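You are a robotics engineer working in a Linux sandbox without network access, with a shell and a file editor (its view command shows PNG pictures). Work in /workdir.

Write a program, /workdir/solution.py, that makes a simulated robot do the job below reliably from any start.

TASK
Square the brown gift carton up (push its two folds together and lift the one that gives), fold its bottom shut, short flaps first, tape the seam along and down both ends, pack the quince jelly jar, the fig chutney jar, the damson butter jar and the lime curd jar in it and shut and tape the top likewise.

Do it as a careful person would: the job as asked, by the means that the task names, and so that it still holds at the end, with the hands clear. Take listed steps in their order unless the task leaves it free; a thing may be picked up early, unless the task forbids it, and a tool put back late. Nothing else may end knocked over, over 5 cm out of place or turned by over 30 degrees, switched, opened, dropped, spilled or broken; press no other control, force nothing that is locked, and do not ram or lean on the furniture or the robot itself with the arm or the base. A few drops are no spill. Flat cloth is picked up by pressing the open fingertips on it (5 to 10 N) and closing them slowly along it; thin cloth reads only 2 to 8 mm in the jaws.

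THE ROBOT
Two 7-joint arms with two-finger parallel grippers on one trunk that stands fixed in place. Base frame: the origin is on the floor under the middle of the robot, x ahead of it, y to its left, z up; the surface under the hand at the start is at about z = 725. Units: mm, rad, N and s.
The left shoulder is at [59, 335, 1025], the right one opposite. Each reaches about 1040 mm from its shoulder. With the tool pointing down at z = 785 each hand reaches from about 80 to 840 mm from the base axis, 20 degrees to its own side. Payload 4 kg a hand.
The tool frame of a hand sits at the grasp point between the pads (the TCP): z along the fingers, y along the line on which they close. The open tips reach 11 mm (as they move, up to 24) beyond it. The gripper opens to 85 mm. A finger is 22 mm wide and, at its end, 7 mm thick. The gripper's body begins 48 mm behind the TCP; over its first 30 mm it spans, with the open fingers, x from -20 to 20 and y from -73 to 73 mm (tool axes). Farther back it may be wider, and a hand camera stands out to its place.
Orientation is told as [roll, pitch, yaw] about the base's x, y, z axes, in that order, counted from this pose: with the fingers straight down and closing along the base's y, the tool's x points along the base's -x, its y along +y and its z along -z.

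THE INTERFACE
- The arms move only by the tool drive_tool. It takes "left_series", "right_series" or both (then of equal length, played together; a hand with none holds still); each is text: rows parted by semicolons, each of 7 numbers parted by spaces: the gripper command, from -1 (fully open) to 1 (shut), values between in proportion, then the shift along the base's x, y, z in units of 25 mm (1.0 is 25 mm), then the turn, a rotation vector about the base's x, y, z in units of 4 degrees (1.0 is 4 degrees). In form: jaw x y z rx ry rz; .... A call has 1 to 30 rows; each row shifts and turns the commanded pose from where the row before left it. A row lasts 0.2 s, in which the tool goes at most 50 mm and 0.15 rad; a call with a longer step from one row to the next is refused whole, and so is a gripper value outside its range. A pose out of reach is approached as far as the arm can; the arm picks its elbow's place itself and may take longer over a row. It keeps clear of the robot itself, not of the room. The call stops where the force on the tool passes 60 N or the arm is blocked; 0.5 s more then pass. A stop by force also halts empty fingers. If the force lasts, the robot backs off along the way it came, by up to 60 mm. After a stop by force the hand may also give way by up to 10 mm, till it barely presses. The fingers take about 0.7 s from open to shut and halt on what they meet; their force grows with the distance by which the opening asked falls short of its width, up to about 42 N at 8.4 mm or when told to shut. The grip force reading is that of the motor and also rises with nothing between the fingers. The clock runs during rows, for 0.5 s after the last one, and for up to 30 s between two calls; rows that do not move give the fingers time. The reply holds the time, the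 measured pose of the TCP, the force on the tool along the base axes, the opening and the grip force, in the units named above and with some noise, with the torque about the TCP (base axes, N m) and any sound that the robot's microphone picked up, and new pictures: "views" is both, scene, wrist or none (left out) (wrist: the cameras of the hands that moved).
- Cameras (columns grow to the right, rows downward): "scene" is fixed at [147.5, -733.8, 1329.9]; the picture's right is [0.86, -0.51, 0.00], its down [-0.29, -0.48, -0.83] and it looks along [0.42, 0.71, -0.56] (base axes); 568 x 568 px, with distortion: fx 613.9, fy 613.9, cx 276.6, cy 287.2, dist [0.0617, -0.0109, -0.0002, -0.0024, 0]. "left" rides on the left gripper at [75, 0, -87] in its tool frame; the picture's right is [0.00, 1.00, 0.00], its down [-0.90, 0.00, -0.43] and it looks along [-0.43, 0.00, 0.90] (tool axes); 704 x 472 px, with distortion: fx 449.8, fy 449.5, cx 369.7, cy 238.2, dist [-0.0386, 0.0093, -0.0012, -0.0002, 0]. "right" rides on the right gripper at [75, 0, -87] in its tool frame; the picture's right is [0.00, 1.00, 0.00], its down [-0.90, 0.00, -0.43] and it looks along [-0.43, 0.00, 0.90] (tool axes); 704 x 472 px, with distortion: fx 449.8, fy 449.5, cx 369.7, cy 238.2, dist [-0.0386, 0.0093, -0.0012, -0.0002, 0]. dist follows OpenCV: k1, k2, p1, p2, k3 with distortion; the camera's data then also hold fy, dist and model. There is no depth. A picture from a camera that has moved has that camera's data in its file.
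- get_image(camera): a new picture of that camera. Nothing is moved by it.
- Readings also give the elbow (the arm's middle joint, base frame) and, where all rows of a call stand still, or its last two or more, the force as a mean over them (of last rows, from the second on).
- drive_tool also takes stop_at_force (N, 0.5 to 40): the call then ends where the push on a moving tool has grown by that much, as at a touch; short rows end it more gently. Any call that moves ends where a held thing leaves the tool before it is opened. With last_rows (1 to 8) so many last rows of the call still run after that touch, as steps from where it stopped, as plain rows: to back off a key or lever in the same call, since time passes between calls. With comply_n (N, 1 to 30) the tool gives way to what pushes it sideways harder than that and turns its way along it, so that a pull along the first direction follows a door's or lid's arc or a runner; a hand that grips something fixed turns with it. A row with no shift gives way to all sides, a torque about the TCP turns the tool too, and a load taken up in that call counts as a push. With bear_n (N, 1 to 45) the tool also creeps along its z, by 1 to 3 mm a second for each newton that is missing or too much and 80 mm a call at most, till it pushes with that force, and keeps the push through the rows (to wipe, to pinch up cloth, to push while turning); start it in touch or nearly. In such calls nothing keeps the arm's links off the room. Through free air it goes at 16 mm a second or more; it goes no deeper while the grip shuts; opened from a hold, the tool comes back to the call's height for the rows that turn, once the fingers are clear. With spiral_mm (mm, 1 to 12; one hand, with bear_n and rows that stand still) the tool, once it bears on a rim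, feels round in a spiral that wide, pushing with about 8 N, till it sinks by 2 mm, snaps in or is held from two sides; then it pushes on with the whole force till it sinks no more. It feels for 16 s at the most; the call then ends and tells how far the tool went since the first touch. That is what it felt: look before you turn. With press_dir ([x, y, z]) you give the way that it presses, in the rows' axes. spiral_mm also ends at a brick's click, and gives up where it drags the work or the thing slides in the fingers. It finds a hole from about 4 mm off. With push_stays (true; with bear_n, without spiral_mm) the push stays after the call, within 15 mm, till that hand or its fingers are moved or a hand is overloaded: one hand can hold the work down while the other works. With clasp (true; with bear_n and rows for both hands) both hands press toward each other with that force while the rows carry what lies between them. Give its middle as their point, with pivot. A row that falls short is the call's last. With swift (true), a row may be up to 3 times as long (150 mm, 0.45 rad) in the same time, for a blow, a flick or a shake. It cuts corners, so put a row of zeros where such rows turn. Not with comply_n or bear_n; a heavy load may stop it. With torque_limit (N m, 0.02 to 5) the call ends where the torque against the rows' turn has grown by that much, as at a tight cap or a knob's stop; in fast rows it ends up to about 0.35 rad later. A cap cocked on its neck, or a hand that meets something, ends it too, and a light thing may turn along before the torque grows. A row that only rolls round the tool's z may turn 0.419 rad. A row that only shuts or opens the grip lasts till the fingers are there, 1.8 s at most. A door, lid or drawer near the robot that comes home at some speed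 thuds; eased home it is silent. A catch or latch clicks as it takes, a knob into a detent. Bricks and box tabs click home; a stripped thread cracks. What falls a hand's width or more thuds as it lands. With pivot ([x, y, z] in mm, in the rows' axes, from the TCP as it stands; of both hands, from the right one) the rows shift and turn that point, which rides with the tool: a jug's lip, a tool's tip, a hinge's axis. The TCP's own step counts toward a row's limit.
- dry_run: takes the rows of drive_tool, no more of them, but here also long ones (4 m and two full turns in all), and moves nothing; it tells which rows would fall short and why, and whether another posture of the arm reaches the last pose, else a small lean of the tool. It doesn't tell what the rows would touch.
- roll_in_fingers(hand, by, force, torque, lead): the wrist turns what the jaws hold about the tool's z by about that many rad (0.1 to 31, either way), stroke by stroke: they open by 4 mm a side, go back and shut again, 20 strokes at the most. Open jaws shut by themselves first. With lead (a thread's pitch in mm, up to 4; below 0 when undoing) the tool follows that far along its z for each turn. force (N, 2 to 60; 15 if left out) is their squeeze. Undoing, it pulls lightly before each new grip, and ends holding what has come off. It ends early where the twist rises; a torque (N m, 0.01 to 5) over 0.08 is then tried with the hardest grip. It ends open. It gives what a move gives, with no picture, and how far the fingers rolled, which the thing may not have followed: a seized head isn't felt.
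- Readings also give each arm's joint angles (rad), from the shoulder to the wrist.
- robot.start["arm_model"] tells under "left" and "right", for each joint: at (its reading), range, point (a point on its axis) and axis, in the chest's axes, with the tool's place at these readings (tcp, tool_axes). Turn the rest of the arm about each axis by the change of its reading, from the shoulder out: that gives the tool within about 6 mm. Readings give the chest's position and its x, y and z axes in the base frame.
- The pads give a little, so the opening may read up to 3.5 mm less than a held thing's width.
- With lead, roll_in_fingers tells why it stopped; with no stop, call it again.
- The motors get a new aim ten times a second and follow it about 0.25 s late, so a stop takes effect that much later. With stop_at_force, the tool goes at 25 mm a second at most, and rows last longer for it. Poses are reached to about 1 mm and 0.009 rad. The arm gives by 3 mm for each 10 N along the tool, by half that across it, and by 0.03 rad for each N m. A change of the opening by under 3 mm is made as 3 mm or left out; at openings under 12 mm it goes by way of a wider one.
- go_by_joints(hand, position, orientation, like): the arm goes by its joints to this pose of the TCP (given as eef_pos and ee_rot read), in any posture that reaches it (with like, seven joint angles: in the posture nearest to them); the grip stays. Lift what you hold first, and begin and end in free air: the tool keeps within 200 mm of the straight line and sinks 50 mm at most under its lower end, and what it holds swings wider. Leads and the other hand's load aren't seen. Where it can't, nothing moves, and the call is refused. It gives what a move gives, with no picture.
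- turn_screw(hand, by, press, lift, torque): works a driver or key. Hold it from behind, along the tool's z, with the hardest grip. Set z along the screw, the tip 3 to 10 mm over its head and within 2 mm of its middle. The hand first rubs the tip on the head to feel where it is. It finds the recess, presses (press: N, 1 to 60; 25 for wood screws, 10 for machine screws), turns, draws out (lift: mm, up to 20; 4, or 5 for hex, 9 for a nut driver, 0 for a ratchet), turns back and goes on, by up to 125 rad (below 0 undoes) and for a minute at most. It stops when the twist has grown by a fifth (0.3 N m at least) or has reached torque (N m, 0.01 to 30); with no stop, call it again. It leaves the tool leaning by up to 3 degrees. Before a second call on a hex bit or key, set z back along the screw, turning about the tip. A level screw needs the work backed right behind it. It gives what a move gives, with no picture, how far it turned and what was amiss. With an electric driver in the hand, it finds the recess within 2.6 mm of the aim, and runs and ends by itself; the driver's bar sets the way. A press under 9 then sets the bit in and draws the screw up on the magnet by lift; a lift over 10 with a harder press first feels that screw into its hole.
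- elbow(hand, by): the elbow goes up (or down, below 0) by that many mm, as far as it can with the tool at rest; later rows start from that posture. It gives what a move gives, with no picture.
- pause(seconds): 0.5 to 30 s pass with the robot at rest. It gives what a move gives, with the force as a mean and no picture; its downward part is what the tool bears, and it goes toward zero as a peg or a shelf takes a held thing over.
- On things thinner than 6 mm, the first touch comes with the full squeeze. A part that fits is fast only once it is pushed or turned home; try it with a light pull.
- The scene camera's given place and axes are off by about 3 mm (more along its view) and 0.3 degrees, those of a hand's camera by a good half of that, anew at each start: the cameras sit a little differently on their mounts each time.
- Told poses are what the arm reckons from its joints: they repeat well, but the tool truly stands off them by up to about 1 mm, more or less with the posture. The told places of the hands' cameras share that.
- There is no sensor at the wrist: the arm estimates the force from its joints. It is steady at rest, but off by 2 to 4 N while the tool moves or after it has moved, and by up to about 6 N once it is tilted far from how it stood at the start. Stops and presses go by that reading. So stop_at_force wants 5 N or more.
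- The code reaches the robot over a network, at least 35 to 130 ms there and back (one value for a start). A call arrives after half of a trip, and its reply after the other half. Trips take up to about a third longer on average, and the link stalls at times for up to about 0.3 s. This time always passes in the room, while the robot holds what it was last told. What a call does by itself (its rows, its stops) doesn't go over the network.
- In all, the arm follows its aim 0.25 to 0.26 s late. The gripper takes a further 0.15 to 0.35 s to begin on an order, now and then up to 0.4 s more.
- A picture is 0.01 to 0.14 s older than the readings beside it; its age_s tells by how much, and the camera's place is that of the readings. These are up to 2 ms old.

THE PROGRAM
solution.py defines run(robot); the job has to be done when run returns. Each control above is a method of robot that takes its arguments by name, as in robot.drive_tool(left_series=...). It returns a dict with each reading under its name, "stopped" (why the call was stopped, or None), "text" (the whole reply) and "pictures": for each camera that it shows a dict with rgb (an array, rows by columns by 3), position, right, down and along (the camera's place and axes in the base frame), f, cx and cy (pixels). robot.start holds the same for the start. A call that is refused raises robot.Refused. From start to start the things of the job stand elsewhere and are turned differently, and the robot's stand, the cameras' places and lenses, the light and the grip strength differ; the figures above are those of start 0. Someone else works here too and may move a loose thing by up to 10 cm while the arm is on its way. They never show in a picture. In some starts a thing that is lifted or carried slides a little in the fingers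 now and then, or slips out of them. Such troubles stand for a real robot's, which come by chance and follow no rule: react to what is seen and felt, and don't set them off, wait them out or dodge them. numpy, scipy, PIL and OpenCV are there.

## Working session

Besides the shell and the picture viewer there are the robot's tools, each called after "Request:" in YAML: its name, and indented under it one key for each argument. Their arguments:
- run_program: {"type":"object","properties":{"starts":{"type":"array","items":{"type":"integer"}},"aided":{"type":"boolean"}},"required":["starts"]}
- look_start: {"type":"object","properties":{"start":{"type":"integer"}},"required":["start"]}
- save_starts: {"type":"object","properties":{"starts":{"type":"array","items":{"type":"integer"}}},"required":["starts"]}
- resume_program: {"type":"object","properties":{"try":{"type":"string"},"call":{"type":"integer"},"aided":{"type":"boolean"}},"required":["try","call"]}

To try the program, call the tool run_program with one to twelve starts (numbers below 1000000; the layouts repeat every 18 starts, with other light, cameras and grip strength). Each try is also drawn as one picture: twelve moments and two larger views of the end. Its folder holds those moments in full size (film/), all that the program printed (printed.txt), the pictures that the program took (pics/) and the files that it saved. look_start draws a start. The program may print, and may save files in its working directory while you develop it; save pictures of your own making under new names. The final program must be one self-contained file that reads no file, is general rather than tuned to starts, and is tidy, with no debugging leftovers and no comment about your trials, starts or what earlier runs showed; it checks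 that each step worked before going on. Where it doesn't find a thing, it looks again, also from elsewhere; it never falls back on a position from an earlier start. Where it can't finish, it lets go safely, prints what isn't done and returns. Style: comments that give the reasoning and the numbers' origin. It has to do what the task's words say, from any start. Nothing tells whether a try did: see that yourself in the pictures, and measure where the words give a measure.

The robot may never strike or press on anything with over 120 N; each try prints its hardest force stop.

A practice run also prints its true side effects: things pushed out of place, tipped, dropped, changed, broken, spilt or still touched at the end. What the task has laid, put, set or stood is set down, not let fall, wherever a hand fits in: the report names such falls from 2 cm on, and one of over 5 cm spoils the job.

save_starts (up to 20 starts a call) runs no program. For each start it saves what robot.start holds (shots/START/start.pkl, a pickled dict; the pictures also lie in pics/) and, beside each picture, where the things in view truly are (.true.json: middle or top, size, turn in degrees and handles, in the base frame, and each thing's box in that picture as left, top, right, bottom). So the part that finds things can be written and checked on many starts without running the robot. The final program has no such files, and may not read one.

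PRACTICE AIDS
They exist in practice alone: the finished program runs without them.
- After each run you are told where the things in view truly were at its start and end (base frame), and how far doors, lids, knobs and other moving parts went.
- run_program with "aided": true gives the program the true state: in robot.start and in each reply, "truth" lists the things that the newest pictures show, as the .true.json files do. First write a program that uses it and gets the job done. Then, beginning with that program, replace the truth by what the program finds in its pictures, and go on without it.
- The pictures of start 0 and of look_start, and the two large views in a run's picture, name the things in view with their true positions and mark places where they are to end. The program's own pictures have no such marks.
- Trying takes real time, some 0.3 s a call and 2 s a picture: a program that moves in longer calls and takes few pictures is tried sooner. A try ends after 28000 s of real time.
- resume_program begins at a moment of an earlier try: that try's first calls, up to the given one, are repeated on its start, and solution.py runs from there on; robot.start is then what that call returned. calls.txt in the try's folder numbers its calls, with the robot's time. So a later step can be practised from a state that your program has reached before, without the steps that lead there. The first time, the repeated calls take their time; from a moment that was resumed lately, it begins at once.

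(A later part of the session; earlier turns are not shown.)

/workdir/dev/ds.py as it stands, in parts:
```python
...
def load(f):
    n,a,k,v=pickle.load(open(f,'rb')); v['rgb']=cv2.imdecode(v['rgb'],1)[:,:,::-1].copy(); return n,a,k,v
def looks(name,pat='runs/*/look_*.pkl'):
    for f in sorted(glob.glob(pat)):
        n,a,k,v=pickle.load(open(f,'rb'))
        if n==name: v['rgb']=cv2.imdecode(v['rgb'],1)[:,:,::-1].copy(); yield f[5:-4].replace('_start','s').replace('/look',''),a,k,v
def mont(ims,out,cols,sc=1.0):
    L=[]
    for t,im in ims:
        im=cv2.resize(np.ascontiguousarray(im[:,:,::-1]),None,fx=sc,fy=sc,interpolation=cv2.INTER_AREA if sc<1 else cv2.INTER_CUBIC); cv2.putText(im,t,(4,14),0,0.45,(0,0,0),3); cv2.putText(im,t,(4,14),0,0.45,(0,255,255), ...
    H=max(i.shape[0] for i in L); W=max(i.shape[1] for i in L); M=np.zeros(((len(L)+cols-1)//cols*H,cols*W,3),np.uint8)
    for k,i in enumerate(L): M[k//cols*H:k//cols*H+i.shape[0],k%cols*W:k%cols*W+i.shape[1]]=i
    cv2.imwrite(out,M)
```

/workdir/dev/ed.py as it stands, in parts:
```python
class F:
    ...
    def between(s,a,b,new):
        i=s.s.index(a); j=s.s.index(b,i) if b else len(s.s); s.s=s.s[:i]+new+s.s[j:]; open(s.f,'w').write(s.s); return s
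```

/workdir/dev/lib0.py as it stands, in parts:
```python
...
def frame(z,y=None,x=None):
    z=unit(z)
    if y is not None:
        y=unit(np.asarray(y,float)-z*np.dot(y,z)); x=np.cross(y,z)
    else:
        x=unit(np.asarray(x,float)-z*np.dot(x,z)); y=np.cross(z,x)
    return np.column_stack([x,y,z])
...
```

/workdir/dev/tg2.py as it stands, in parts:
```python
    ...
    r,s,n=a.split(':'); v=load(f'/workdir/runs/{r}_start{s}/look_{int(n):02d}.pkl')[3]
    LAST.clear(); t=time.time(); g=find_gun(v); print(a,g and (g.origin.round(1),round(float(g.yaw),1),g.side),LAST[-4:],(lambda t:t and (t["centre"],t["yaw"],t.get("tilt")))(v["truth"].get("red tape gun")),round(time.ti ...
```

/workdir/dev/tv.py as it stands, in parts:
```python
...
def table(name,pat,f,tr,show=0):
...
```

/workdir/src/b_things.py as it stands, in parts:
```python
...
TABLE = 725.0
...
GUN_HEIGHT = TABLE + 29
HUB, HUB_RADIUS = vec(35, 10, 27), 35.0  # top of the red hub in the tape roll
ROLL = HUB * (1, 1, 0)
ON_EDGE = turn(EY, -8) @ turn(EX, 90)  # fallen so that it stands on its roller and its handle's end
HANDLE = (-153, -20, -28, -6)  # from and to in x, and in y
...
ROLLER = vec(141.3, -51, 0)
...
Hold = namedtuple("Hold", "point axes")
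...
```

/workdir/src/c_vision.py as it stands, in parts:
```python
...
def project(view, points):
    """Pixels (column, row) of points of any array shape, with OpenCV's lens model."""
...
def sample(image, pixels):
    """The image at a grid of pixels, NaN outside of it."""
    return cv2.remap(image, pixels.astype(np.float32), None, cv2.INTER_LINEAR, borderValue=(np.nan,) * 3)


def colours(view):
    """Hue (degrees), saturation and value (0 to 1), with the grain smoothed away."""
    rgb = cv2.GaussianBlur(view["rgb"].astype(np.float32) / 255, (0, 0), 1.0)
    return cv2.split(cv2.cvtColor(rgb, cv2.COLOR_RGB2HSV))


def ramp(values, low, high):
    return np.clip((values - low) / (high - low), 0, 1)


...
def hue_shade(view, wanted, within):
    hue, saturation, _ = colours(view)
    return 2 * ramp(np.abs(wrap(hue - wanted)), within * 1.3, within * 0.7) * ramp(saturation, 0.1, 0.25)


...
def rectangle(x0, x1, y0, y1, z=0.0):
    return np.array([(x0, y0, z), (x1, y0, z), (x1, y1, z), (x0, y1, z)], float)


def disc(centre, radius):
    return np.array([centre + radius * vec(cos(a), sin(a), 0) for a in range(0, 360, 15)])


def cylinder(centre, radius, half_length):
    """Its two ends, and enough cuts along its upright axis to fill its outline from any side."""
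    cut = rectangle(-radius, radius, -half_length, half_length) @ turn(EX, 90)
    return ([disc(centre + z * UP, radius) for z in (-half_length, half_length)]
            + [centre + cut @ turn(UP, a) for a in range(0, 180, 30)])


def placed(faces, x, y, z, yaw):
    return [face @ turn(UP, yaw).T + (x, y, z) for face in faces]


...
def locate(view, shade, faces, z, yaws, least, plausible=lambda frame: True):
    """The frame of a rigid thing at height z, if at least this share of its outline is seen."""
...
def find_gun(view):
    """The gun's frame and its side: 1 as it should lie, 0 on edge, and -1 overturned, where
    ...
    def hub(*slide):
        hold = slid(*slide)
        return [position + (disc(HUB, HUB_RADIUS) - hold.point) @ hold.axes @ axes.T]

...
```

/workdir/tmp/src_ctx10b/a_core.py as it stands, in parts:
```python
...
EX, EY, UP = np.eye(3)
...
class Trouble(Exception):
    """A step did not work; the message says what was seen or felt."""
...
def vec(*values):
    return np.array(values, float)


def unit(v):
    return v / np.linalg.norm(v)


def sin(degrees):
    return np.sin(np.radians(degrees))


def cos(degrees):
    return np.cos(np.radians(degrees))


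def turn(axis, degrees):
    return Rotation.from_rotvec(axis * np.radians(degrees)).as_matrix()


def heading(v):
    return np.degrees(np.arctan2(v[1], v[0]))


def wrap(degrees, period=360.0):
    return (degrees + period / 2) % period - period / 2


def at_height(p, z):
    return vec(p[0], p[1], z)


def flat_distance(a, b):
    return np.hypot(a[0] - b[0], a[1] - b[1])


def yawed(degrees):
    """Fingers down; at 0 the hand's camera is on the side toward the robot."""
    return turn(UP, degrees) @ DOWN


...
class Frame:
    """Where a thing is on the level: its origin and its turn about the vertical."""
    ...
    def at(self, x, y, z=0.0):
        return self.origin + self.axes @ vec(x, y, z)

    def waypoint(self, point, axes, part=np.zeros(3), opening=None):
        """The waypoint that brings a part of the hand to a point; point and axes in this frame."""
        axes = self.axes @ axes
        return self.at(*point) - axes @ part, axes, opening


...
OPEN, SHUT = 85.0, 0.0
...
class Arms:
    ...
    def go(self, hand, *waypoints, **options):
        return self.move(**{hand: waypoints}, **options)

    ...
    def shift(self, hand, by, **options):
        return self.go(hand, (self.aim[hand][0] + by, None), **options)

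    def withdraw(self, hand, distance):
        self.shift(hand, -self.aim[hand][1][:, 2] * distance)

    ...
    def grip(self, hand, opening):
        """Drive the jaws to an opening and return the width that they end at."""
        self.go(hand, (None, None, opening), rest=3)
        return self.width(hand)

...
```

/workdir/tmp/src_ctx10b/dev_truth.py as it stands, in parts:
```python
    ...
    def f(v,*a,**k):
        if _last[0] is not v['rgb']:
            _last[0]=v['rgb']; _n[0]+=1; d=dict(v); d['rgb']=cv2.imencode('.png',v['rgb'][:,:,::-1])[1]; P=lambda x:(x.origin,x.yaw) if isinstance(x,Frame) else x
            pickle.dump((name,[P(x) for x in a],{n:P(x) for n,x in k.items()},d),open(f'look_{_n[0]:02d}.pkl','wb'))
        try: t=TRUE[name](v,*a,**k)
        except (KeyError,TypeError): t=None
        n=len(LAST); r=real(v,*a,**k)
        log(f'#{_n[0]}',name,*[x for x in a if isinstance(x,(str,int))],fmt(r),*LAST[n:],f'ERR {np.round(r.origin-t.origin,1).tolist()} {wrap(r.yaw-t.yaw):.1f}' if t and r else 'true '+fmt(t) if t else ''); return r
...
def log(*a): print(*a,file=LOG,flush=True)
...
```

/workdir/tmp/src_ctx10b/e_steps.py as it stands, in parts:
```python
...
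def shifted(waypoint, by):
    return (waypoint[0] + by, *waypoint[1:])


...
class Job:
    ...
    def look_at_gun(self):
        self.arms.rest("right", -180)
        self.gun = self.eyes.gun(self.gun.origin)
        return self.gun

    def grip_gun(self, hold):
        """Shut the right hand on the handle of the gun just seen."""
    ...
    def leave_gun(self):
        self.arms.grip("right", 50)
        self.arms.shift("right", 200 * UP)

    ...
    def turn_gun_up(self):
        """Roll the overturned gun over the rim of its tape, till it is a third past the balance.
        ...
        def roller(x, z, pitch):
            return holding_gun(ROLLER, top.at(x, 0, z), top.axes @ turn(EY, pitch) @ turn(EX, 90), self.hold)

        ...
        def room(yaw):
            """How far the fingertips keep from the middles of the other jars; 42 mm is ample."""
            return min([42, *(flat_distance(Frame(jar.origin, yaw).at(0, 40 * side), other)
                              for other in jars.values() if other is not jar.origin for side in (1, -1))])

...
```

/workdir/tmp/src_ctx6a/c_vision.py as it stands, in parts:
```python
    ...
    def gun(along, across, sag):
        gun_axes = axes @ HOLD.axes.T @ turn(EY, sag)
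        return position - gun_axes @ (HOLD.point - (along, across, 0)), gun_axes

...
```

```bash
cd /workdir && cat > dev/te.py <<'EOF'
exec(open('/workdir/dev/ds.py').read()); exec(open('/workdir/src/a_core.py').read()); exec(open('/workdir/src/b_things.py').read()); exec(open('/workdir/src/c_vision.py').read())
ims=[]
for a in sys.argv[1:]:
    r,s,n=a.split(':'); v=load(f'/workdir/runs/{r}_start{s}/look_{int(n):02d}.pkl')[3]; t=v['truth']['red tape gun']; print(t)
    im=v['rgb'].copy()
    F=[f@ON_EDGE.T for f in (*cylinder(ROLL,52,25)[:2],*cylinder(ROLLER,18,25)[:2],*(rectangle(*HANDLE,z) for z in (-12,12)))]
    P=[project(v,f) for f in placed(F,*t['centre'],t['yaw'])]
    c=np.vstack(P).mean(0).astype(int); x0=np.clip(c[0]-170,0,704-340); y0=np.clip(c[1]-130,0,472-260)
    im=cv2.resize(im[y0:y0+260,x0:x0+340],None,fx=1.8,fy=1.8,interpolation=cv2.INTER_CUBIC)
    for p in P: cv2.polylines(im,[np.round((p-(x0,y0))*1.8).astype(np.int32)],True,(0,255,255),1)
    ims.append((a,im))
mont(ims,'/workdir/tmp/m.png',2,1)
EOF
python3 dev/te.py 065:126:54 065:126:56 065:128:27 065:126:53
```

```text
{'name': 'red tape gun', 'centre': [629.0, -537.0, 774.0], 'size': [307.0, 125.0, 58.0], 'yaw': 144.0, 'tilt': 90, 'foot_top_z': [661.0, 888.0], 'handles': [[705.0, -591.0, 757.0]]}
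{'name': 'red tape gun', 'centre': [629.0, -537.0, 774.0], 'size': [307.0, 125.0, 58.0], 'yaw': 144.0, 'tilt': 90, 'foot_top_z': [661.0, 888.0], 'handles': [[705.0, -591.0, 757.0]]}
{'name': 'red tape gun', 'centre': [660.0, -250.0, 774.0], 'size': [307.0, 125.0, 58.0], 'yaw': -48.0, 'tilt': 90, 'foot_top_z': [661.0, 888.0], 'handles': [[597.0, -181.0, 757.0]]}
{'name': 'red tape gun', 'centre': [629.0, -537.0, 774.0], 'size': [307.0, 125.0, 58.0], 'yaw': 144.0, 'tilt': 90, 'foot_top_z': [661.0, 888.0], 'handles': [[705.0, -591.0, 757.0]]}
```

View /workdir/tmp/m.png

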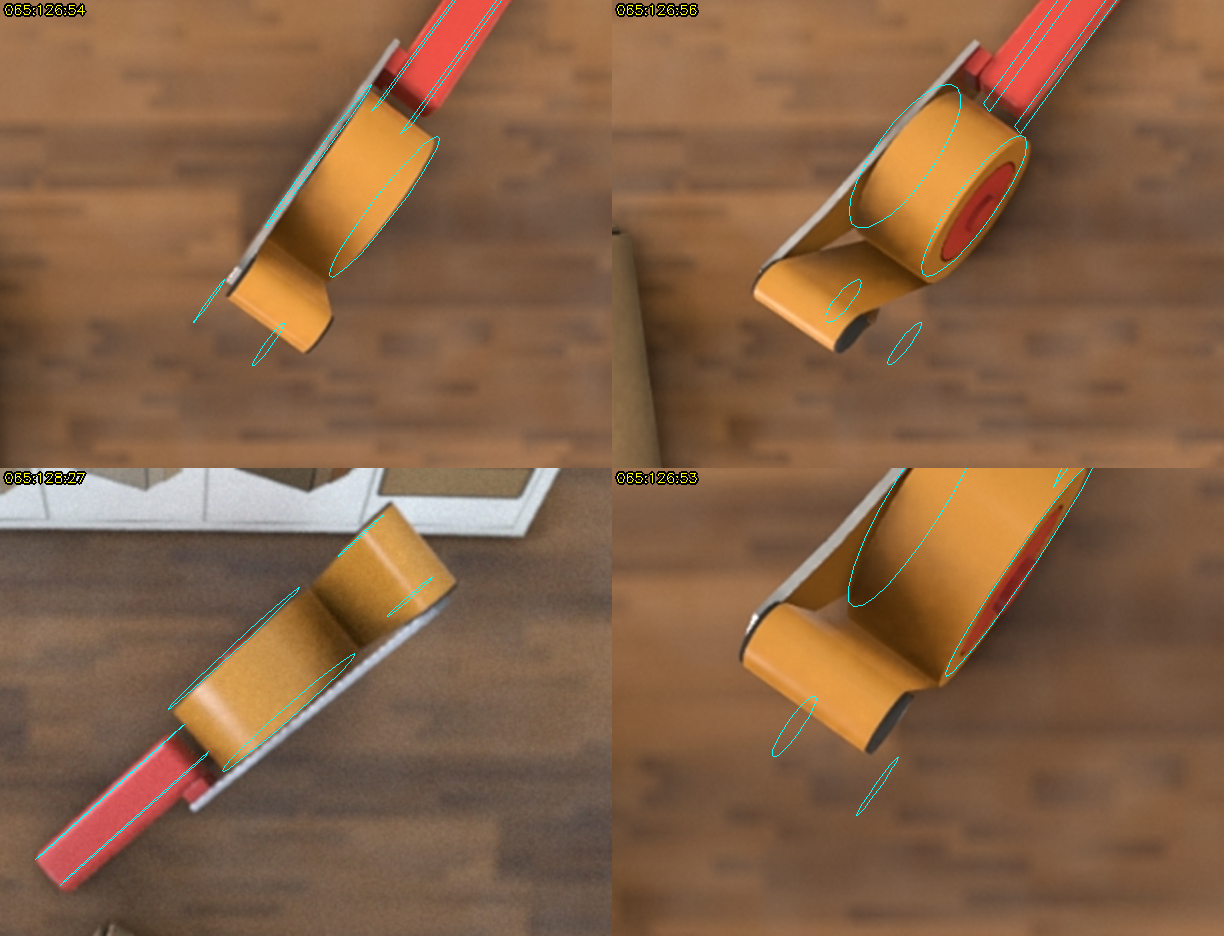

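```bash
cd /workdir && cat > tmp/e1.py <<'EOF'
exec(open('/workdir/dev/ed.py').read())
r=F('c_vision.py')
r.between('def find_gun(view):','def find_slide','''def find_gun(view):
    """The gun's frame and its side: 1 as it should lie, 0 on edge, and -1 overturned, where
    its steel plate hides most of the hub."""
    red = hue_shade(view, 3, 13)

    def redness(gun, centre, radius):
        return np.mean(sample(red, project(view, disc(gun.at(*centre), radius)[None])) > 1)

    right_side = [disc(HUB, HUB_RADIUS), *(rectangle(*HANDLE, z) for z in (-12, 12))]
    other_side = [np.array([(33 + 34 * cos(a), -9 - 34 * sin(a), 25) for a in range(24, 157, 12)]),
                  *(rectangle(-153, -43, 6, 28, z) for z in (-18, 6))]
    if gun := locate(view, red, right_side, GUN_HEIGHT, range(0, 360, 4), 0.55,
                     lambda gun: redness(gun, HUB, 22) > 0.4):
        gun.side = 1
    elif gun := locate(view, red, other_side, GUN_HEIGHT, range(0, 360, 2), 0.55,
                       lambda gun: redness(gun, (33, -32, 25), 6) > 0.6 > redness(gun, (33, 0, 25), 12)):
        gun.side = -1
    else:
        # The orange tape and the handle have twice the chroma of the table.
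        hue, saturation, value = colours(view)
        vivid = ramp(np.abs(wrap(hue - 18)), 30, 24) * 2 * np.log(np.maximum(saturation * value, 0.2) / 0.2)
        faces = [*cylinder(ROLL, ROLL_RADIUS, 25), *cylinder(ROLLER, 18, 25),
                 *(face @ turn(EY, 90).T + (-92, -17, 0) for face in cylinder(0 * UP, 16, 61))]
        for pitch, roll in ON_EDGE:
            axes = turn(EY, pitch) @ turn(EX, roll)
            if other := locate(view, vivid, [(face - ROLL) @ axes.T for face in faces], TABLE + ROLL_RADIUS,
                               range(0, 360, 4), gun.share if gun else 0.45,
                               lambda gun: redness(gun, axes @ ((-60, -17, 0) - ROLL), 6) > 0.6
                               and redness(gun, ROLL_RADIUS * UP, 12) < 0.2):
                gun, other.side, other.pitch = other, 0, pitch
    return gun


''')
r=F('b_things.py')
r('''ROLL = HUB * (1, 1, 0)
ON_EDGE = turn(EY, -8) @ turn(EX, 90)  # fallen so that it stands on its roller and its handle's end
''','''ROLL, ROLL_RADIUS = HUB * (1, 1, 0), 52.0
''')
r('''# The hand's pose in that frame''','''# Fallen on edge it stands on its tape roll, whose middle is then its origin. Its pitch and roll
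# with the roller up, likewise with the handle propped on something, and with the roller down:
ON_EDGE = ((-20, -90), (5, -90), (30, -90), (-8, 90))
# The hand's pose in that frame''')
EOF
python3 tmp/e1.py && sed -i 's/g.side)/g.side,getattr(g,"pitch",None),round(g.share,2))/; s/LAST\[-4:\]/max(LAST[8:] or [0])/' dev/tg2.py && python3 dev/tg2.py 065:126:{53,54,56,57,59} 065:128:{26,27,31} 065:2:{27,28,31} 065:31:{24,25,29} 071:142:{49,53}
```

```text
065:126:53 None 0.27 ([629.0, -537.0, 774.0], 144.0, 90) 5.9
065:126:54 (array([ 602.5, -520.3,  777. ]), 143.6, 0, -20, 0.72) 0.72 ([629.0, -537.0, 774.0], 144.0, 90) 5.0
065:126:56 (array([ 600. , -513.3,  777. ]), 143.3, 0, -20, 0.57) 0.57 ([629.0, -537.0, 774.0], 144.0, 90) 5.0
065:126:57 None 0.46 ([629.0, -537.0, 774.0], 144.0, 90) 5.3
065:126:59 (array([ 611.7, -531.8,  777. ]), 146.2, 0, -8, 0.52) 0.52 ([629.0, -537.0, 774.0], 144.0, 90) 5.2
065:128:26 None 0.42 None 5.3
065:128:27 (array([ 680. , -275.9,  777. ]), -47.8, 0, -8, 0.63) 0.63 ([660.0, -250.0, 774.0], -48.0, 90) 5.1
065:128:31 None 0.39 None 5.4
065:2:27 None 0.38 None 5.2
065:2:28 (array([ 699.1, -183.2,  777. ]), -161.3, 0, 30, 0.72) 0.72 ([721.0, -175.0, 802.0], -161.0, 90) 5.1
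065:2:31 None 0.28 None 5.4
065:31:24 None 0.28 None 5.2
065:31:25 (array([ 706. , -150.6,  777. ]), -166.5, 0, 30, 0.54) 0.54 ([725.0, -148.0, 808.0], -168.0, 90) 4.9
065:31:29 None 0.24 None 5.5
071:142:49 (array([ 800. , -349.9,  777. ]), -78.5, 0, -20, 0.74) 0.74 None 5.2
071:142:53 None 0.21 None 5.5
```

```bash
cd /workdir && cat > tmp/e1.py <<'EOF'
exec(open('/workdir/dev/ed.py').read())
r=F('c_vision.py')
r('''        for pitch, roll in ON_EDGE:
            axes = turn(EY, pitch) @ turn(EX, roll)
''','''        for pitch in ON_EDGE:
            axes = turn(EY, pitch) @ turn(EX, -90)
''')
r.between('''    ends = [disc(z * UP, 23) for z in (-23, 23)]''','''    if jar := locate(view, shade, lying''','''    glass = cylinder(0 * UP, 23, 23)
    lying = [face @ turn(EY, 90) for face in glass]
''')
r('''[face + 10 * UP for face in (*ends, disc(0 * UP, 23))]''','''[face + 10 * UP for face in glass]''')
r=F('b_things.py')
r.between('# Fallen on edge it stands','''# The hand's pose in that frame''','''# Fallen on edge it stands on its tape roll, whose middle is then its origin, with the roller up.
ON_EDGE = (-20, 30)  # its pitch with the handle on the table, and with it propped on something
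''')
r('''# The hand's pose in that frame''','''# The hand's pose on the gun''')
r=F('d_eyes.py')
r('''((560, -450), (620, -220), (560, -680))]''','''((560, -450), (740, -230), (660, -620))]''')
r('''all of the table over which the gun is ever carried.''','''all of the table that a falling gun may get to.''')
r=F('a_core.py')
r('''CAMERA = vec(75, 0, -87)  # in tool axes
''','''CAMERA = vec(75, 0, -87)  # in tool axes
RIGHT_SHOULDER = vec(59, -335, 1025)
''')
r=F('e_steps.py')
r('''CLASP_DEPTH = 60''','''def leant_back(waypoint):
    """The upright right hand reaches 660 mm out at any height; beyond that it leans toward its shoulder."""
    p, axes, opening = waypoint
    out = at_height(p - RIGHT_SHOULDER, 0)
    lean = np.clip((np.linalg.norm(out) - 660) / 4, 0, 30)
    return p + 0.4 * lean * UP, turn(unit(np.cross(out, UP)), lean) @ axes, opening


def way_round(gun, clearing, swing, *goals):
    """Frames of a fallen gun: out from behind the carton, away from the leaflet, and round."""
    (x, y, z), middle = gun.origin, at_height(clearing, gun.origin[2])
    y = min(y, middle[1])
    corners = [gun, *(Frame(p, gun.yaw) for p in ((x, y, z), (middle[0], y, z), middle)),
               Frame(middle, gun.yaw + swing), *goals]
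    return [between(a, b, share) for a, b in zip(corners, corners[1:]) for share in (0.25, 0.5, 0.75, 1)]


CLASP_DEPTH = 60''')
r.between('''    def grip_gun(self, hold):''','''    def leave_gun''','''    def grip_gun(self, hold, width=22):
        """Shut the right hand on the gun just seen, where it is so wide."""
        arms, take = self.arms, leant_back(self.gun.waypoint(*hold, opening=width + 27))
        # The wrist turns the way that keeps it within its range of yaws.
        yaw = wrap(heading(-take[1][:, 0]) + 135) - 135
        above = at_height(take[0], 1000)
        arms.go("right", leant_back((above, yawed((yaw - 180) / 2), None)), (above, *take[1:]),
                shifted(take, -60 * take[1][:, 2]))
        if arms.go("right", take, stop_at_force=15) or not 0.85 < arms.grip("right", SHUT) / width < 1.2:
            raise Trouble("the right hand missed the gun")

''')
r.between('''        for _ in range(7 if place else 0):''','''    def turn_gun_up''','''        for _ in range(8 if place else 0):
            gun = self.look_at_gun()
            goal = place if gun.side > 0 else clearing
            if gun.side == 0:
                self.lay_gun_down(clearing.origin - 50 * EY)
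            elif flat_distance(gun.origin, goal.origin) > 20 or abs(wrap(gun.yaw - goal.yaw)) > 10:
                self.slide_gun(clearing.origin, goal)
            elif gun.side < 0:
                self.turn_gun_up()
            else:
                self.gun_place = None
                return
        if place:
            raise Trouble("the gun does not get back to its place")

    def slide_gun(self, clearing, goal):
        gun = self.gun
        swing = np.clip(wrap(goal.yaw - gun.yaw), -90, 90)
        # Either way round, the jaws fit the handle: take the one that leaves the wrist most room.
        hold = Hold(vec(-70, -17 * gun.side, 0), yawed(180 * (-45 < wrap(gun.yaw + swing / 2) < 135)))
        self.grip_gun(hold)
        way = way_round(gun, clearing, swing, *[goal] * int(abs(swing) < 90))
        self.arms.go("right", *(leant_back(frame.waypoint(*hold)) for frame in way), step=12, swing=0.08)
        self.leave_gun()
        self.gun = way[-1]

    def lay_gun_down(self, clearing):
        """Lift a gun that stands on edge by its tape roll, and tip it over toward its plate.

        The hand slants toward the handle, so that its camera keeps clear of the raised roller.
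        """
        arms, gun = self.arms, self.gun
        slant = turn(EY, min(gun.pitch, 5))
        hold = Hold(slant @ (26 * UP), slant @ yawed(180 * (gun.yaw > -90)))
        self.grip_gun(hold, width=58)
        way = way_round(gun, clearing, -gun.yaw)
        tilt = turn(EX, 50) @ turn(EY, -gun.pitch)
        tipped = way[-1].waypoint(tilt @ hold.point + 5 * UP, tilt @ hold.axes)
        arms.shift("right", 80 * UP, step=15)
        arms.go("right", *(shifted(leant_back(frame.waypoint(*hold)), 80 * UP) for frame in way),
                shifted(tipped, 60 * UP), tipped, step=15, swing=0.1, carrying=["right"])
        arms.grip("right", OPEN)
        arms.withdraw("right", 100)
        arms.go("right", (at_height(clearing, 1040), yawed(0) @ yawed(0).T @ hold.axes))
        self.gun = way[-1]

''')
r('''yawed(0) @ yawed(0).T @ hold.axes''','''hold.axes''')
EOF
python3 tmp/e1.py && python3 dev/tg2.py 065:126:{54,56,57,59} 065:128:{26,27,31} 065:2:{27,28} 065:31:{24,25} 071:142:49; cat dev/tf2.py | head -30
```

```text
065:126:54 (array([ 602.5, -520.3,  777. ]), 143.6, 0, -20, 0.72) 0.72 ([629.0, -537.0, 774.0], 144.0, 90) 3.6
065:126:56 (array([ 600. , -513.3,  777. ]), 143.3, 0, -20, 0.57) 0.57 ([629.0, -537.0, 774.0], 144.0, 90) 3.5
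065:126:57 None 0.46 ([629.0, -537.0, 774.0], 144.0, 90) 3.7
065:126:59 (array([ 624.3, -534.9,  777. ]), 144.0, 0, -20, 0.5) 0.5 ([629.0, -537.0, 774.0], 144.0, 90) 3.5
065:128:26 None 0.42 None 3.6
065:128:27 (array([ 685.3, -280.1,  777. ]), -47.9, 0, -20, 0.57) 0.57 ([660.0, -250.0, 774.0], -48.0, 90) 3.5
065:128:31 None 0.39 None 3.7
065:2:27 None 0.38 None 3.6
065:2:28 (array([ 699.1, -183.2,  777. ]), -161.3, 0, 30, 0.72) 0.72 ([721.0, -175.0, 802.0], -161.0, 90) 3.4
065:31:24 None 0.28 None 3.5
065:31:25 (array([ 706. , -150.6,  777. ]), -166.5, 0, 30, 0.54) 0.54 ([725.0, -148.0, 808.0], -168.0, 90) 3.3
071:142:49 (array([ 800. , -349.9,  777. ]), -78.5, 0, -20, 0.74) 0.74 None 3.5
exec(open('/workdir/dev/ds.py').read()); exec(open('/workdir/src/a_core.py').read()); exec(open('/workdir/src/b_things.py').read()); exec(open('/workdir/src/c_vision.py').read())
ims=[]
for a in sys.argv[1:]:
    r,s,n=a.split(':'); v=load(f'/workdir/runs/{r}_start{s}/look_{int(n):02d}.pkl')[3]; T=v['truth']; im=v['rgb'].copy()
    st={m:at_height(T[m+' jar']['centre'],LID_HEIGHT) for m in JARS if m+' jar' in T and T[m+' jar'].get('tilt',0)<20}
    for name in JARS:
        if name in st: continue
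        f=find_fallen(v,name)
        if f: p=project(v,np.array([f.origin,f.at(45,0)])).astype(int); cv2.arrowedLine(im,tuple(p[0]),tuple(p[1]),(255,0,0),1)
    c=np.clip(project(v,np.mean([t['centre'] for n,t in T.items() if n.endswith(' jar')],0)).astype(int),(160,160),(544,312)); ims.append((a,im[c[1]-160:c[1]+160,c[0]-160:c[0]+160]))
mont(ims,'/workdir/tmp/m.png',3,1.4)
```

```bash
cd /workdir && sed -i 's/shifted(take, -60 \* take\[1\]\[:, 2\]))/shifted(take, 60 * UP))/' src/e_steps.py && cat > dev/tf3.py <<'EOF'
exec(open('/workdir/dev/ds.py').read())
def ns(d):
    g={}
    for f in ('a_core','b_things','c_vision'): exec(open(f'/workdir/{d}/{f}.py').read(),g)
    return g
A,B=ns('tmp/src_ctx10b'),ns('src')
for n,a,k,v in looks('find_fallen','runs/0[67]*/look_*.pkl'):
    o=[g['find_fallen'](v,a[0]) for g in (A,B)]
    print(n,a[0][:4],*[f and (f.origin[:2].round().tolist(),round(float(f.yaw))) for f in o],A['LAST'][-1:],B['LAST'][-1:])
EOF
ls tmp/src_ctx10b; python3 dev/tf3.py | tail -50; ./mk.sh "def run(robot):
    job=Job(dev(robot,455)); job.station=vec(478,-200,TABLE); job.gun=job.gun_place=Frame((470,-480,GUN_HEIGHT),5); job.tidy_gun()"; grep -m1 "find_gun" runs/071_start142/log.txt
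```

```text
a_core.py
b_things.py
c_vision.py
d_eyes.py
dev_survey.py
dev_truth.py
e_steps.py
f_run.py
067s2_72 lime None None [0.16] [0.23]
067s2_73 lime ([398.0, 143.0], 233) ([398.0, 144.0], 233) [0.83] [0.82]
067s2_74 lime None None [0.17] [0.23]
067s2_75 lime None None [0.28] [0.49]
067s2_76 lime ([397.0, 143.0], 234) ([397.0, 143.0], 234) [0.83] [0.83]
067s2_77 lime None None [0.15] [0.22]
067s2_87 lime None None [0.41] [0.46]
067s2_88 lime ([398.0, 143.0], 233) ([398.0, 144.0], 233) [0.83] [0.82]
067s2_89 lime None None [0.33] [0.46]
067s2_90 lime ([398.0, 144.0], 233) ([398.0, 144.0], 232) [0.86] [0.85]
067s2_91 lime None None [0.15] [0.23]
067s2_92 lime ([398.0, 144.0], 233) ([398.0, 144.0], 233) [0.81] [0.82]
067s2_93 lime None None [0.44] [0.42]
067s2_94 lime ([398.0, 144.0], 233) ([398.0, 144.0], 233) [0.84] [0.86]
067s2_95 lime None None [0.14] [0.23]
067s2_96 lime ([397.0, 143.0], 233) ([397.0, 143.0], 233) [0.86] [0.86]
067s2_97 lime None None [0.18] [0.22]
068s2_12 lime ([497.0, -88.0], 233) ([497.0, -88.0], 232) [0.53] [0.5]
068s2_13 lime ([498.0, -88.0], 228) ([499.0, -88.0], 228) [0.64] [0.66]
068s2_23 lime ([498.0, -88.0], 228) ([499.0, -88.0], 228) [0.58] [0.66]
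068s2_33 lime ([397.0, 146.0], 225) ([397.0, 146.0], 224) [0.66] [0.68]
068s2_43 lime ([403.0, 125.0], 213) ([403.0, 125.0], 212) [0.86] [0.86]
069s123_105 quin ([485.0, 1.0], 323) ([485.0, 1.0], 323) [0.86] [0.83]
069s123_106 quin ([476.0, 4.0], 144) ([476.0, 4.0], 144) [0.92] [0.91]
069s123_118 quin ([501.0, 34.0], 193) ([501.0, 34.0], 193) [0.85] [0.82]
069s123_119 quin ([501.0, 34.0], 193) ([501.0, 34.0], 192) [0.99] [0.99]
069s123_23 quin ([580.0, 41.0], 303) ([580.0, 40.0], 301) [0.72] [0.78]
069s123_24 quin ([580.0, 40.0], 301) ([580.0, 40.0], 301) [0.84] [0.72]
069s123_34 quin ([543.0, 46.0], 0) ([543.0, 46.0], -3) [0.81] [0.93]
069s123_44 quin ([544.0, 53.0], 270) ([544.0, 53.0], 270) [0.92] [0.89]
069s123_62 quin ([591.0, 67.0], 20) ([591.0, 67.0], 20) [0.96] [0.96]
069s123_63 quin ([590.0, 66.0], 21) ([590.0, 66.0], 20) [0.99] [0.98]
069s123_75 quin ([481.0, 3.0], 158) ([482.0, 3.0], 158) [0.94] [0.94]
069s123_76 quin ([481.0, 1.0], 157) ([481.0, 1.0], 158) [0.98] [0.95]
069s123_92 quin ([592.0, -4.0], 342) ([591.0, -4.0], 342) [0.96] [0.96]
069s123_93 quin ([591.0, -4.0], 342) ([591.0, -3.0], 343) [0.95] [0.94]
070s34_27 dams ([648.0, 206.0], 19) ([648.0, 206.0], 20) [0.75] [0.83]
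070s34_28 dams ([646.0, 207.0], 18) ([646.0, 207.0], 18) [0.69] [0.75]
070s34_40 dams None None [0.11] [0.16]
070s34_41 dams None None [0.18] [0.22]
070s34_42 dams ([580.0, 109.0], 252) ([580.0, 108.0], 251) [0.72] [0.75]
070s34_43 dams ([579.0, 107.0], 249) ([580.0, 107.0], 251) [0.73] [0.72]
070s34_57 dams ([613.0, 172.0], 171) ([614.0, 172.0], 171) [0.7] [0.86]
070s34_69 dams None None [0.13] [0.1]
070s34_70 dams None None [0.27] [0.34]
070s34_71 dams ([671.0, 124.0], 282) ([671.0, 124.0], 283) [0.82] [0.84]
070s34_72 dams ([670.0, 123.0], 282) ([670.0, 123.0], 283) [0.78] [0.85]
070s34_84 dams ([608.0, 265.0], 0) ([607.0, 264.0], -2) [1.0] [0.98]
070s34_85 dams None None [0.33] [0.2]
070s34_95 dams ([600.0, 165.0], 267) ([600.0, 165.0], 267) [0.67] [0.67]
#3 find_gun [472.0, -471.9, 754.0] 5.1  0.96 ERR [4.0, -0.9, 0.0] 0.1
```

Request:
resume_program:
  try: "071_start142"
  call: 455
  aided: true

```text
start 142: the program ran to its end; ended at 1148 s after 46 calls; force stops 0; side effects: none; picture: runs/072_start142/film.png
truly, at the start (base frame, mm): brown gift carton middle [529.0, -128.0, 727.0], turned -87.0 degrees; quince jelly jar middle [549.0, 172.0, 760.0], turned -97.0 degrees; brown gift carton inside top [487.0, -130.0, 798.0], turned -87.0 degrees; fig chutney jar middle [556.0, 86.0, 760.0], turned -88.0 degrees; damson butter jar middle [638.0, 179.0, 760.0], turned -79.0 degrees; lime curd jar middle [646.0, 94.0, 760.0], turned -70.0 degrees; brown gift carton back wall middle [536.0, -268.0, 736.0], turned to 178.0 degrees (shut 90.0, open 0.0); brown gift carton back bottom flap middle [452.0, -271.0, 736.0], turned to 0.0 degrees (shut 90.0, open 0.0); brown gift carton right wall middle [537.0, -293.0, 729.0],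 turned to 2.0 degrees (shut 90.0, open 0.0); brown gift carton right bottom flap middle [457.0, -296.0, 729.0], turned to -0.0 degrees (shut 90.0, open 0.0); brown gift carton front bottom flap middle [446.0, -132.0, 727.0], turned to 0.0 degrees (shut 90.0, open 0.0); brown gift carton left wall middle [528.0, -103.0, 733.0], turned to 2.0 degrees (shut 90.0, open 0.0); brown gift carton left bottom flap middle [449.0, -106.0, 733.0], turned to 0.0 degrees (shut 90.0, open 0.0); brown gift carton back top flap middle [619.0, -264.0, 736.0], turned to 0.0 degrees (shut 90.0, open 0.0); brown gift carton right top flap middle [617.0, -289.0, 729.0], turned to -0.0 degrees (shut 90.0, open 0.0); brown gift carton front top flap middle [613.0, -124.0, 727.0], turned to 0.0 degrees (shut 90.0, open 0.0)
truly, at the end (base frame, mm): brown gift carton middle [479.0, -271.0, 775.0], turned -180.0 degrees; quince jelly jar middle [476.0, -237.0, 759.0], turned -97.0 degrees; fig chutney jar middle [474.0, -159.0, 759.0], turned -87.0 degrees; damson butter jar middle [522.0, -198.0, 763.0], turned -78.0 degrees; lime curd jar middle [428.0, -199.0, 763.0], turned -70.0 degrees; brown gift carton back top flap middle [472.0, -156.0, 845.0], turned to 52.7 degrees (shut 90.0, open 0.0); brown gift carton front top flap middle [479.0, -243.0, 845.0], turned to 52.7 degrees (shut 90.0, open 0.0); brown gift carton right top flap middle [414.0, -198.0, 820.0], turned to 88.7 degrees (shut 90.0, open 0.0); brown gift carton left top flap middle [537.0, -200.0, 820.0], turned to 88.7 degrees (shut 90.0, open 0.0); brown gift carton right wall middle [379.0, -200.0, 775.0], turned to 87.2 degrees (shut 90.0, open 0.0); brown gift carton back wall middle [472.0, -128.0, 775.0], turned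 to 92.7 degrees (shut 90.0, open 0.0); red tape gun middle [468.0, -480.0, 754.0], turned 5.0 degrees; brown gift carton left wall middle [572.0, -198.0, 775.0], turned to 87.3 degrees (shut 90.0, open 0.0); brown gift carton front bottom flap middle [479.0, -235.0, 727.0], turned to 90.0 degrees (shut 90.0, open 0.0); brown gift carton left bottom flap middle [537.0, -200.0, 730.0], turned to 89.7 degrees (shut 90.0, open 0.0)
truly, parts that move: brown gift carton back wall turns from 90 (shut) to 0 (open) degrees: 178 at the start, 45 to 178 on the way, 92.7 at the end; brown gift carton back bottom flap turns from 90 (shut) to 0 (open) degrees: 0 at the start, -3.2 to 90.3 on the way, 90 at the end; brown gift carton right wall turns from 90 (shut) to 0 (open) degrees: 2 at the start, 2 to 135 on the way, 87.2 at the end; brown gift carton right bottom flap turns from 90 (shut) to 0 (open) degrees: -0 at the start, -4.5 to 99.9 on the way, 89.7 at the end; brown gift carton front bottom flap turns from 90 (shut) to 0 (open) degrees: 0 at the start, -1.5 to 90.6 on the way, 90 at the end; brown gift carton left wall turns from 90 (shut) to 0 (open) degrees: 2 at the start, 2 to 135 on the way, 87.3 at the end; brown gift carton left bottom flap turns from 90 (shut) to 0 (open) degrees: 0 at the start, 0 to 99.4 on the way, 89.7 at the end; brown gift carton back top flap turns from 90 (shut) to 0 (open) degrees: 0 at the start, -64.6 to 90.3 on the way, 52.7 at the end
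```

```bash
cd /workdir && cut -c1-190 runs/072_start142/log.txt | sed 's/L(415,-197,1036) F[-0-9,]* w68.1//' | sed -n 1,50p
```

```text
== ('tidy_gun', None) 455
[456] 1005 look_at_gun:1268  R*(480,-431,1080) F2,-0,2 w14.7 Ty0.37
[457] 1009 look_at_gun:1268  R*(480,-430,1080) F1,1,2 w14.7 Ty0.27
[458] 1011 look_at_gun:1269  R*(445,-480,1047) F-0,2,3 w84.9 Ty0.12
#1 find_gun None 0.1 0.1 0.12 0.16 0.16 0.16 0.13 0.26 0.23 0.2 0.0 0.0 0.03 0.05 0.08 0.06 
[459] 1017 look_at_gun:1269  R*(535,-450,1186) F1,2,3 w84.9 Ty0.12
#2 find_gun None 0.0 0.0 0.0 0.12 0.0 0.09 0.21 0.0 0.25 0.21 0.22 0.23 0.09 0.06 0.06 0.08 
[460] 1023 look_at_gun:1269  R*(704,-244,1187) F-1,2,5 w84.9 Ty0.06 right hand out of reach, approached as far as the arm can: row 8 (row 8: the arm would meet 
#3 find_gun [801.7, -344.7, 777.0] -78.7  0.25 0.25 0.1 0.23 0.35 0.29 0.09 0.35 0.65 0.6 0.15 0.41 0.0 
[461] 1029 look_at_gun:1269  R*(777,-344,1046) F-1,3,3 w84.9 Ty0.01
#4 find_gun [802.3, -343.6, 777.0] -77.6  0.32 0.32 0.15 0.26 0.4 0.44 0.14 0.31 0.49 0.41 0.44 0.11 0.0 ERR [9.3, -32.6, 3.0] 1.4
[462] 1037 grip_gun:1278 L(416,-197,1036) F-0,0,1 w68.1 R*(800,-334,869) F2,3,2 w84.9 Ty0.27
[463] 1040 grip_gun:1280  R*(800,-334,809) F0,5,4 w84.9 Ty0.32
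[464] 1042 grip_gun:1280  R*(800,-335,815) F-2,4,11 w62.4 Ty0.69
[465] 1043 lay_gun_down:1331  R*(799,-334,872) F0,4,1 w0.0 Ty0.13 stopped in row 5 (right hand): the held thing left the tool; the commanded pose is now the mea
[466] 1044 lay_gun_down:1331 L(416,-197,1036) F-0,0,1 w68.1 R*(800,-335,889) F1,3,2 w0.0 Ty0.21
[467] 1051 lay_gun_down:1332 L(416,-197,1036) F1,0,0 w68.1 R*(566,-502,882) F2,2,1 w0.0 Ty0.31
[468] 1057 lay_gun_down:1332  R*(485,-518,872) F1,3,4 w0.0 Ty0.41
[469] 1060 lay_gun_down:1332  R*(490,-530,798) F-0,1,2 w0.0 Ty0.05
[470] 1062 lay_gun_down:1334  R*(490,-531,798) F-2,0,4 w84.9 Ty-0.05
[471] 1063 lay_gun_down:1335 L(416,-197,1036) F1,0,0 w68.1 R*(490,-606,863) F-0,1,1 w84.9 Ty0.09
[472] 1065 lay_gun_down:1336 L(415,-197,1035) F-1,1,1 w68.1 R*(489,-511,1039) F0,2,2 w84.9 Ty0.12
[473] 1066 look_at_gun:1268 L(415,-197,1035) F0,-0,-0 w68.1 R*(480,-431,1079) F1,2,2 w84.9 Ty0.29
[474] 1068 look_at_gun:1268 L(416,-197,1036) F-0,-0,-0 w68.1 R*(480,-430,1080) F2,2,1 w84.9 Ty0.31
[475] 1070 look_at_gun:1269  R*(464,-510,1047) F1,2,3 w84.9 Ty0.27
#5 find_gun None 0.0 0.0 0.0 0.0 0.0 0.0 0.0 0.0 0.23 0.06 0.2 0.19 0.05 0.12 0.07 0.07 
[476] 1075 look_at_gun:1269 L(416,-197,1036) F0,0,1 w68.1 R*(535,-450,1186) F0,2,2 w84.9 Ty0.11
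#6 find_gun None 0.07 0.0 0.09 0.07 0.0 0.0 0.0 0.0 0.21 0.2 0.18 0.2 0.06 0.07 0.06 0.07 
[477] 1081 look_at_gun:1269 L(416,-197,1036) F0,1,1 w68.1 R*(703,-243,1186) F-1,3,2 w84.9 Ty-0.06 right hand out of reach, approached as far as the arm can: row 8 (row 8: the arm would meet 
#7 find_gun [817.7, -341.8, 777.0] -77.2  0.13 0.11 0.12 0.11 0.1 0.29 0.2 0.26 0.61 0.45 0.28 0.15 0.44 
[478] 1086 look_at_gun:1269 L(416,-197,1036) F0,0,1 w68.1 R*(793,-343,1046) F0,3,0 w84.9 Ty0.06
#8 find_gun [815.5, -342.5, 777.0] -77.0  0.32 0.15 0.13 0.26 0.45 0.45 0.19 0.14 0.49 0.28 0.47 0.11 0.25 ERR [8.5, -34.5, 3.0] -0.0
[479] 1094 grip_gun:1278  R*(814,-334,872) F2,3,4 w84.9 Ty0.49
[480] 1096 grip_gun:1280  R*(814,-335,811) F1,4,4 w84.9 Ty0.36
[481] 1098 grip_gun:1280  R*(814,-336,816) F-2,0,8 w64.5 Ty0.49
[482] 1100 lay_gun_down:1331 L(416,-197,1036) F0,1,1 w68.1 R*(814,-336,891) F1,4,-4 w54.9 Ty0.2
[483] 1107 lay_gun_down:1332 L(416,-197,1036) F-1,1,0 w68.1 R*(570,-503,881) F3,2,-3 w54.9 Ty0.35
[484] 1113 lay_gun_down:1332 L(416,-197,1036) F0,0,0 w68.1 R*(484,-519,872) F-0,2,-4 w54.9 Ty-0.03
[485] 1116 lay_gun_down:1332  R*(491,-534,806) F1,-4,15 w54.0 Ty0.3
[486] 1118 lay_gun_down:1334  R*(492,-534,806) F0,1,2 w85.2 Ty0.21
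[487] 1119 lay_gun_down:1335  R*(490,-607,863) F-1,1,5 w85.2 Ty0.04
[488] 1121 lay_gun_down:1336 L(415,-197,1035) F0,0,0 w68.1 R*(489,-512,1038) F1,2,2 w85.2 Ty0.24
[489] 1123 look_at_gun:1268 L(415,-197,1035) F1,-0,0 w68.1 R*(479,-431,1079) F1,-0,1 w85.2 Ty-0.04
[490] 1125 look_at_gun:1268  R*(480,-430,1080) F2,-0,2 w85.2 Ty0.19
[491] 1126 look_at_gun:1269  R*(465,-510,1046) F0,3,3 w85.2 Ty0.27
#9 find_gun [443.5, -545.0, 754.0] 5.4  0.92 ERR [1.5, 4.0, 0.0] 0.4
[492] 1128 look_at_gun:1269  R*(418,-545,1046) F3,2,3 w85.2 Ty0.49
#10 find_gun [443.0, -544.9, 754.0] 5.3  0.94 ERR [1.0, 4.1, 0.0] 0.3
[493] 1131 grip_gun:1278  R*(375,-568,814) F1,1,2 w49.2 Ty0.15
[494] 1134 grip_gun:1280  R*(375,-567,754) F0,1,3 w49.2 Ty-0.05
```

View /workdir/runs/072_start142/film.png

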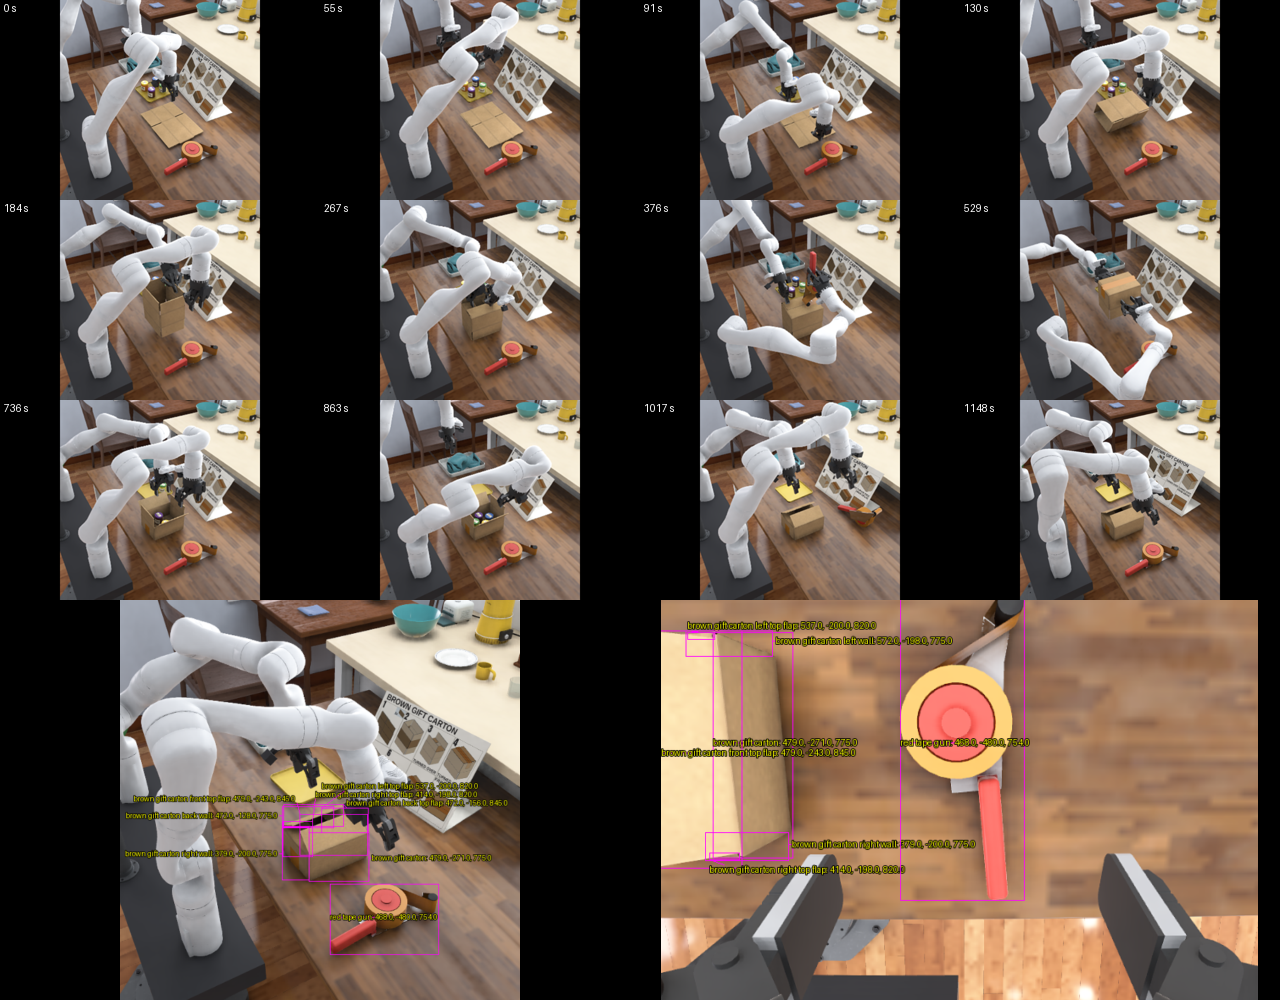

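```bash
cd /workdir && cat > tmp/e1.py <<'EOF'
exec(open('/workdir/dev/ed.py').read())
r=F('c_vision.py')
r('gun.share if gun else 0.45','gun.share if gun else 0.36')
r=F('e_steps.py')
r.between('def leant_back','def way_round','''def leant_back(waypoint):
    """The right wrist, 310 mm behind the TCP, reaches 715 mm from its shoulder with ease.
    Farther out the hand leans back, and rises so that its lower finger clears the table."""
    p, axes, opening = waypoint
    out = p + 310 * UP - RIGHT_SHOULDER
    excess = np.hypot(*out[:2]) - np.sqrt(715 ** 2 - out[2] ** 2)
    lean = np.clip(np.degrees(excess / 310), 0, 30)
    return p + 0.4 * lean * UP, turn(unit(np.cross(out, UP)), lean) @ axes, opening


''')
r.between('''        arms, take = self.arms, leant_back(''','''        if arms.go("right", take, stop_at_force=15) or not 0.85''','''        arms, take = self.arms, self.gun.waypoint(*hold, opening=width + 27)
        # The wrist turns the way that keeps it within its range of yaws.
        yaw = wrap(heading(-take[1][:, 0]) + 135) - 135
        above = at_height(take[0], 1000)
        *approach, take = map(leant_back, [(above, yawed((yaw - 180) / 2), None), (above, *take[1:]),
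                                           shifted(take, 60 * UP), take])
        arms.go("right", *approach)
''')
r('''        arms.shift("right", 80 * UP, step=15)
        arms.go("right", *(shifted(leant_back(frame.waypoint(*hold)), 80 * UP) for frame in way),''','''        arms.go("right", *(leant_back(shifted(frame.waypoint(*hold), 80 * UP)) for frame in (gun, *way)),''')
r('slant @ (26 * UP)','slant @ (22 * UP)')
EOF
python3 tmp/e1.py && ./mk.sh "SEED=0
$(cat dev/tail_gdrop.py)" && python3 -c "import ast;ast.parse(open('solution.py').read())"
```

```text
(no output)
```

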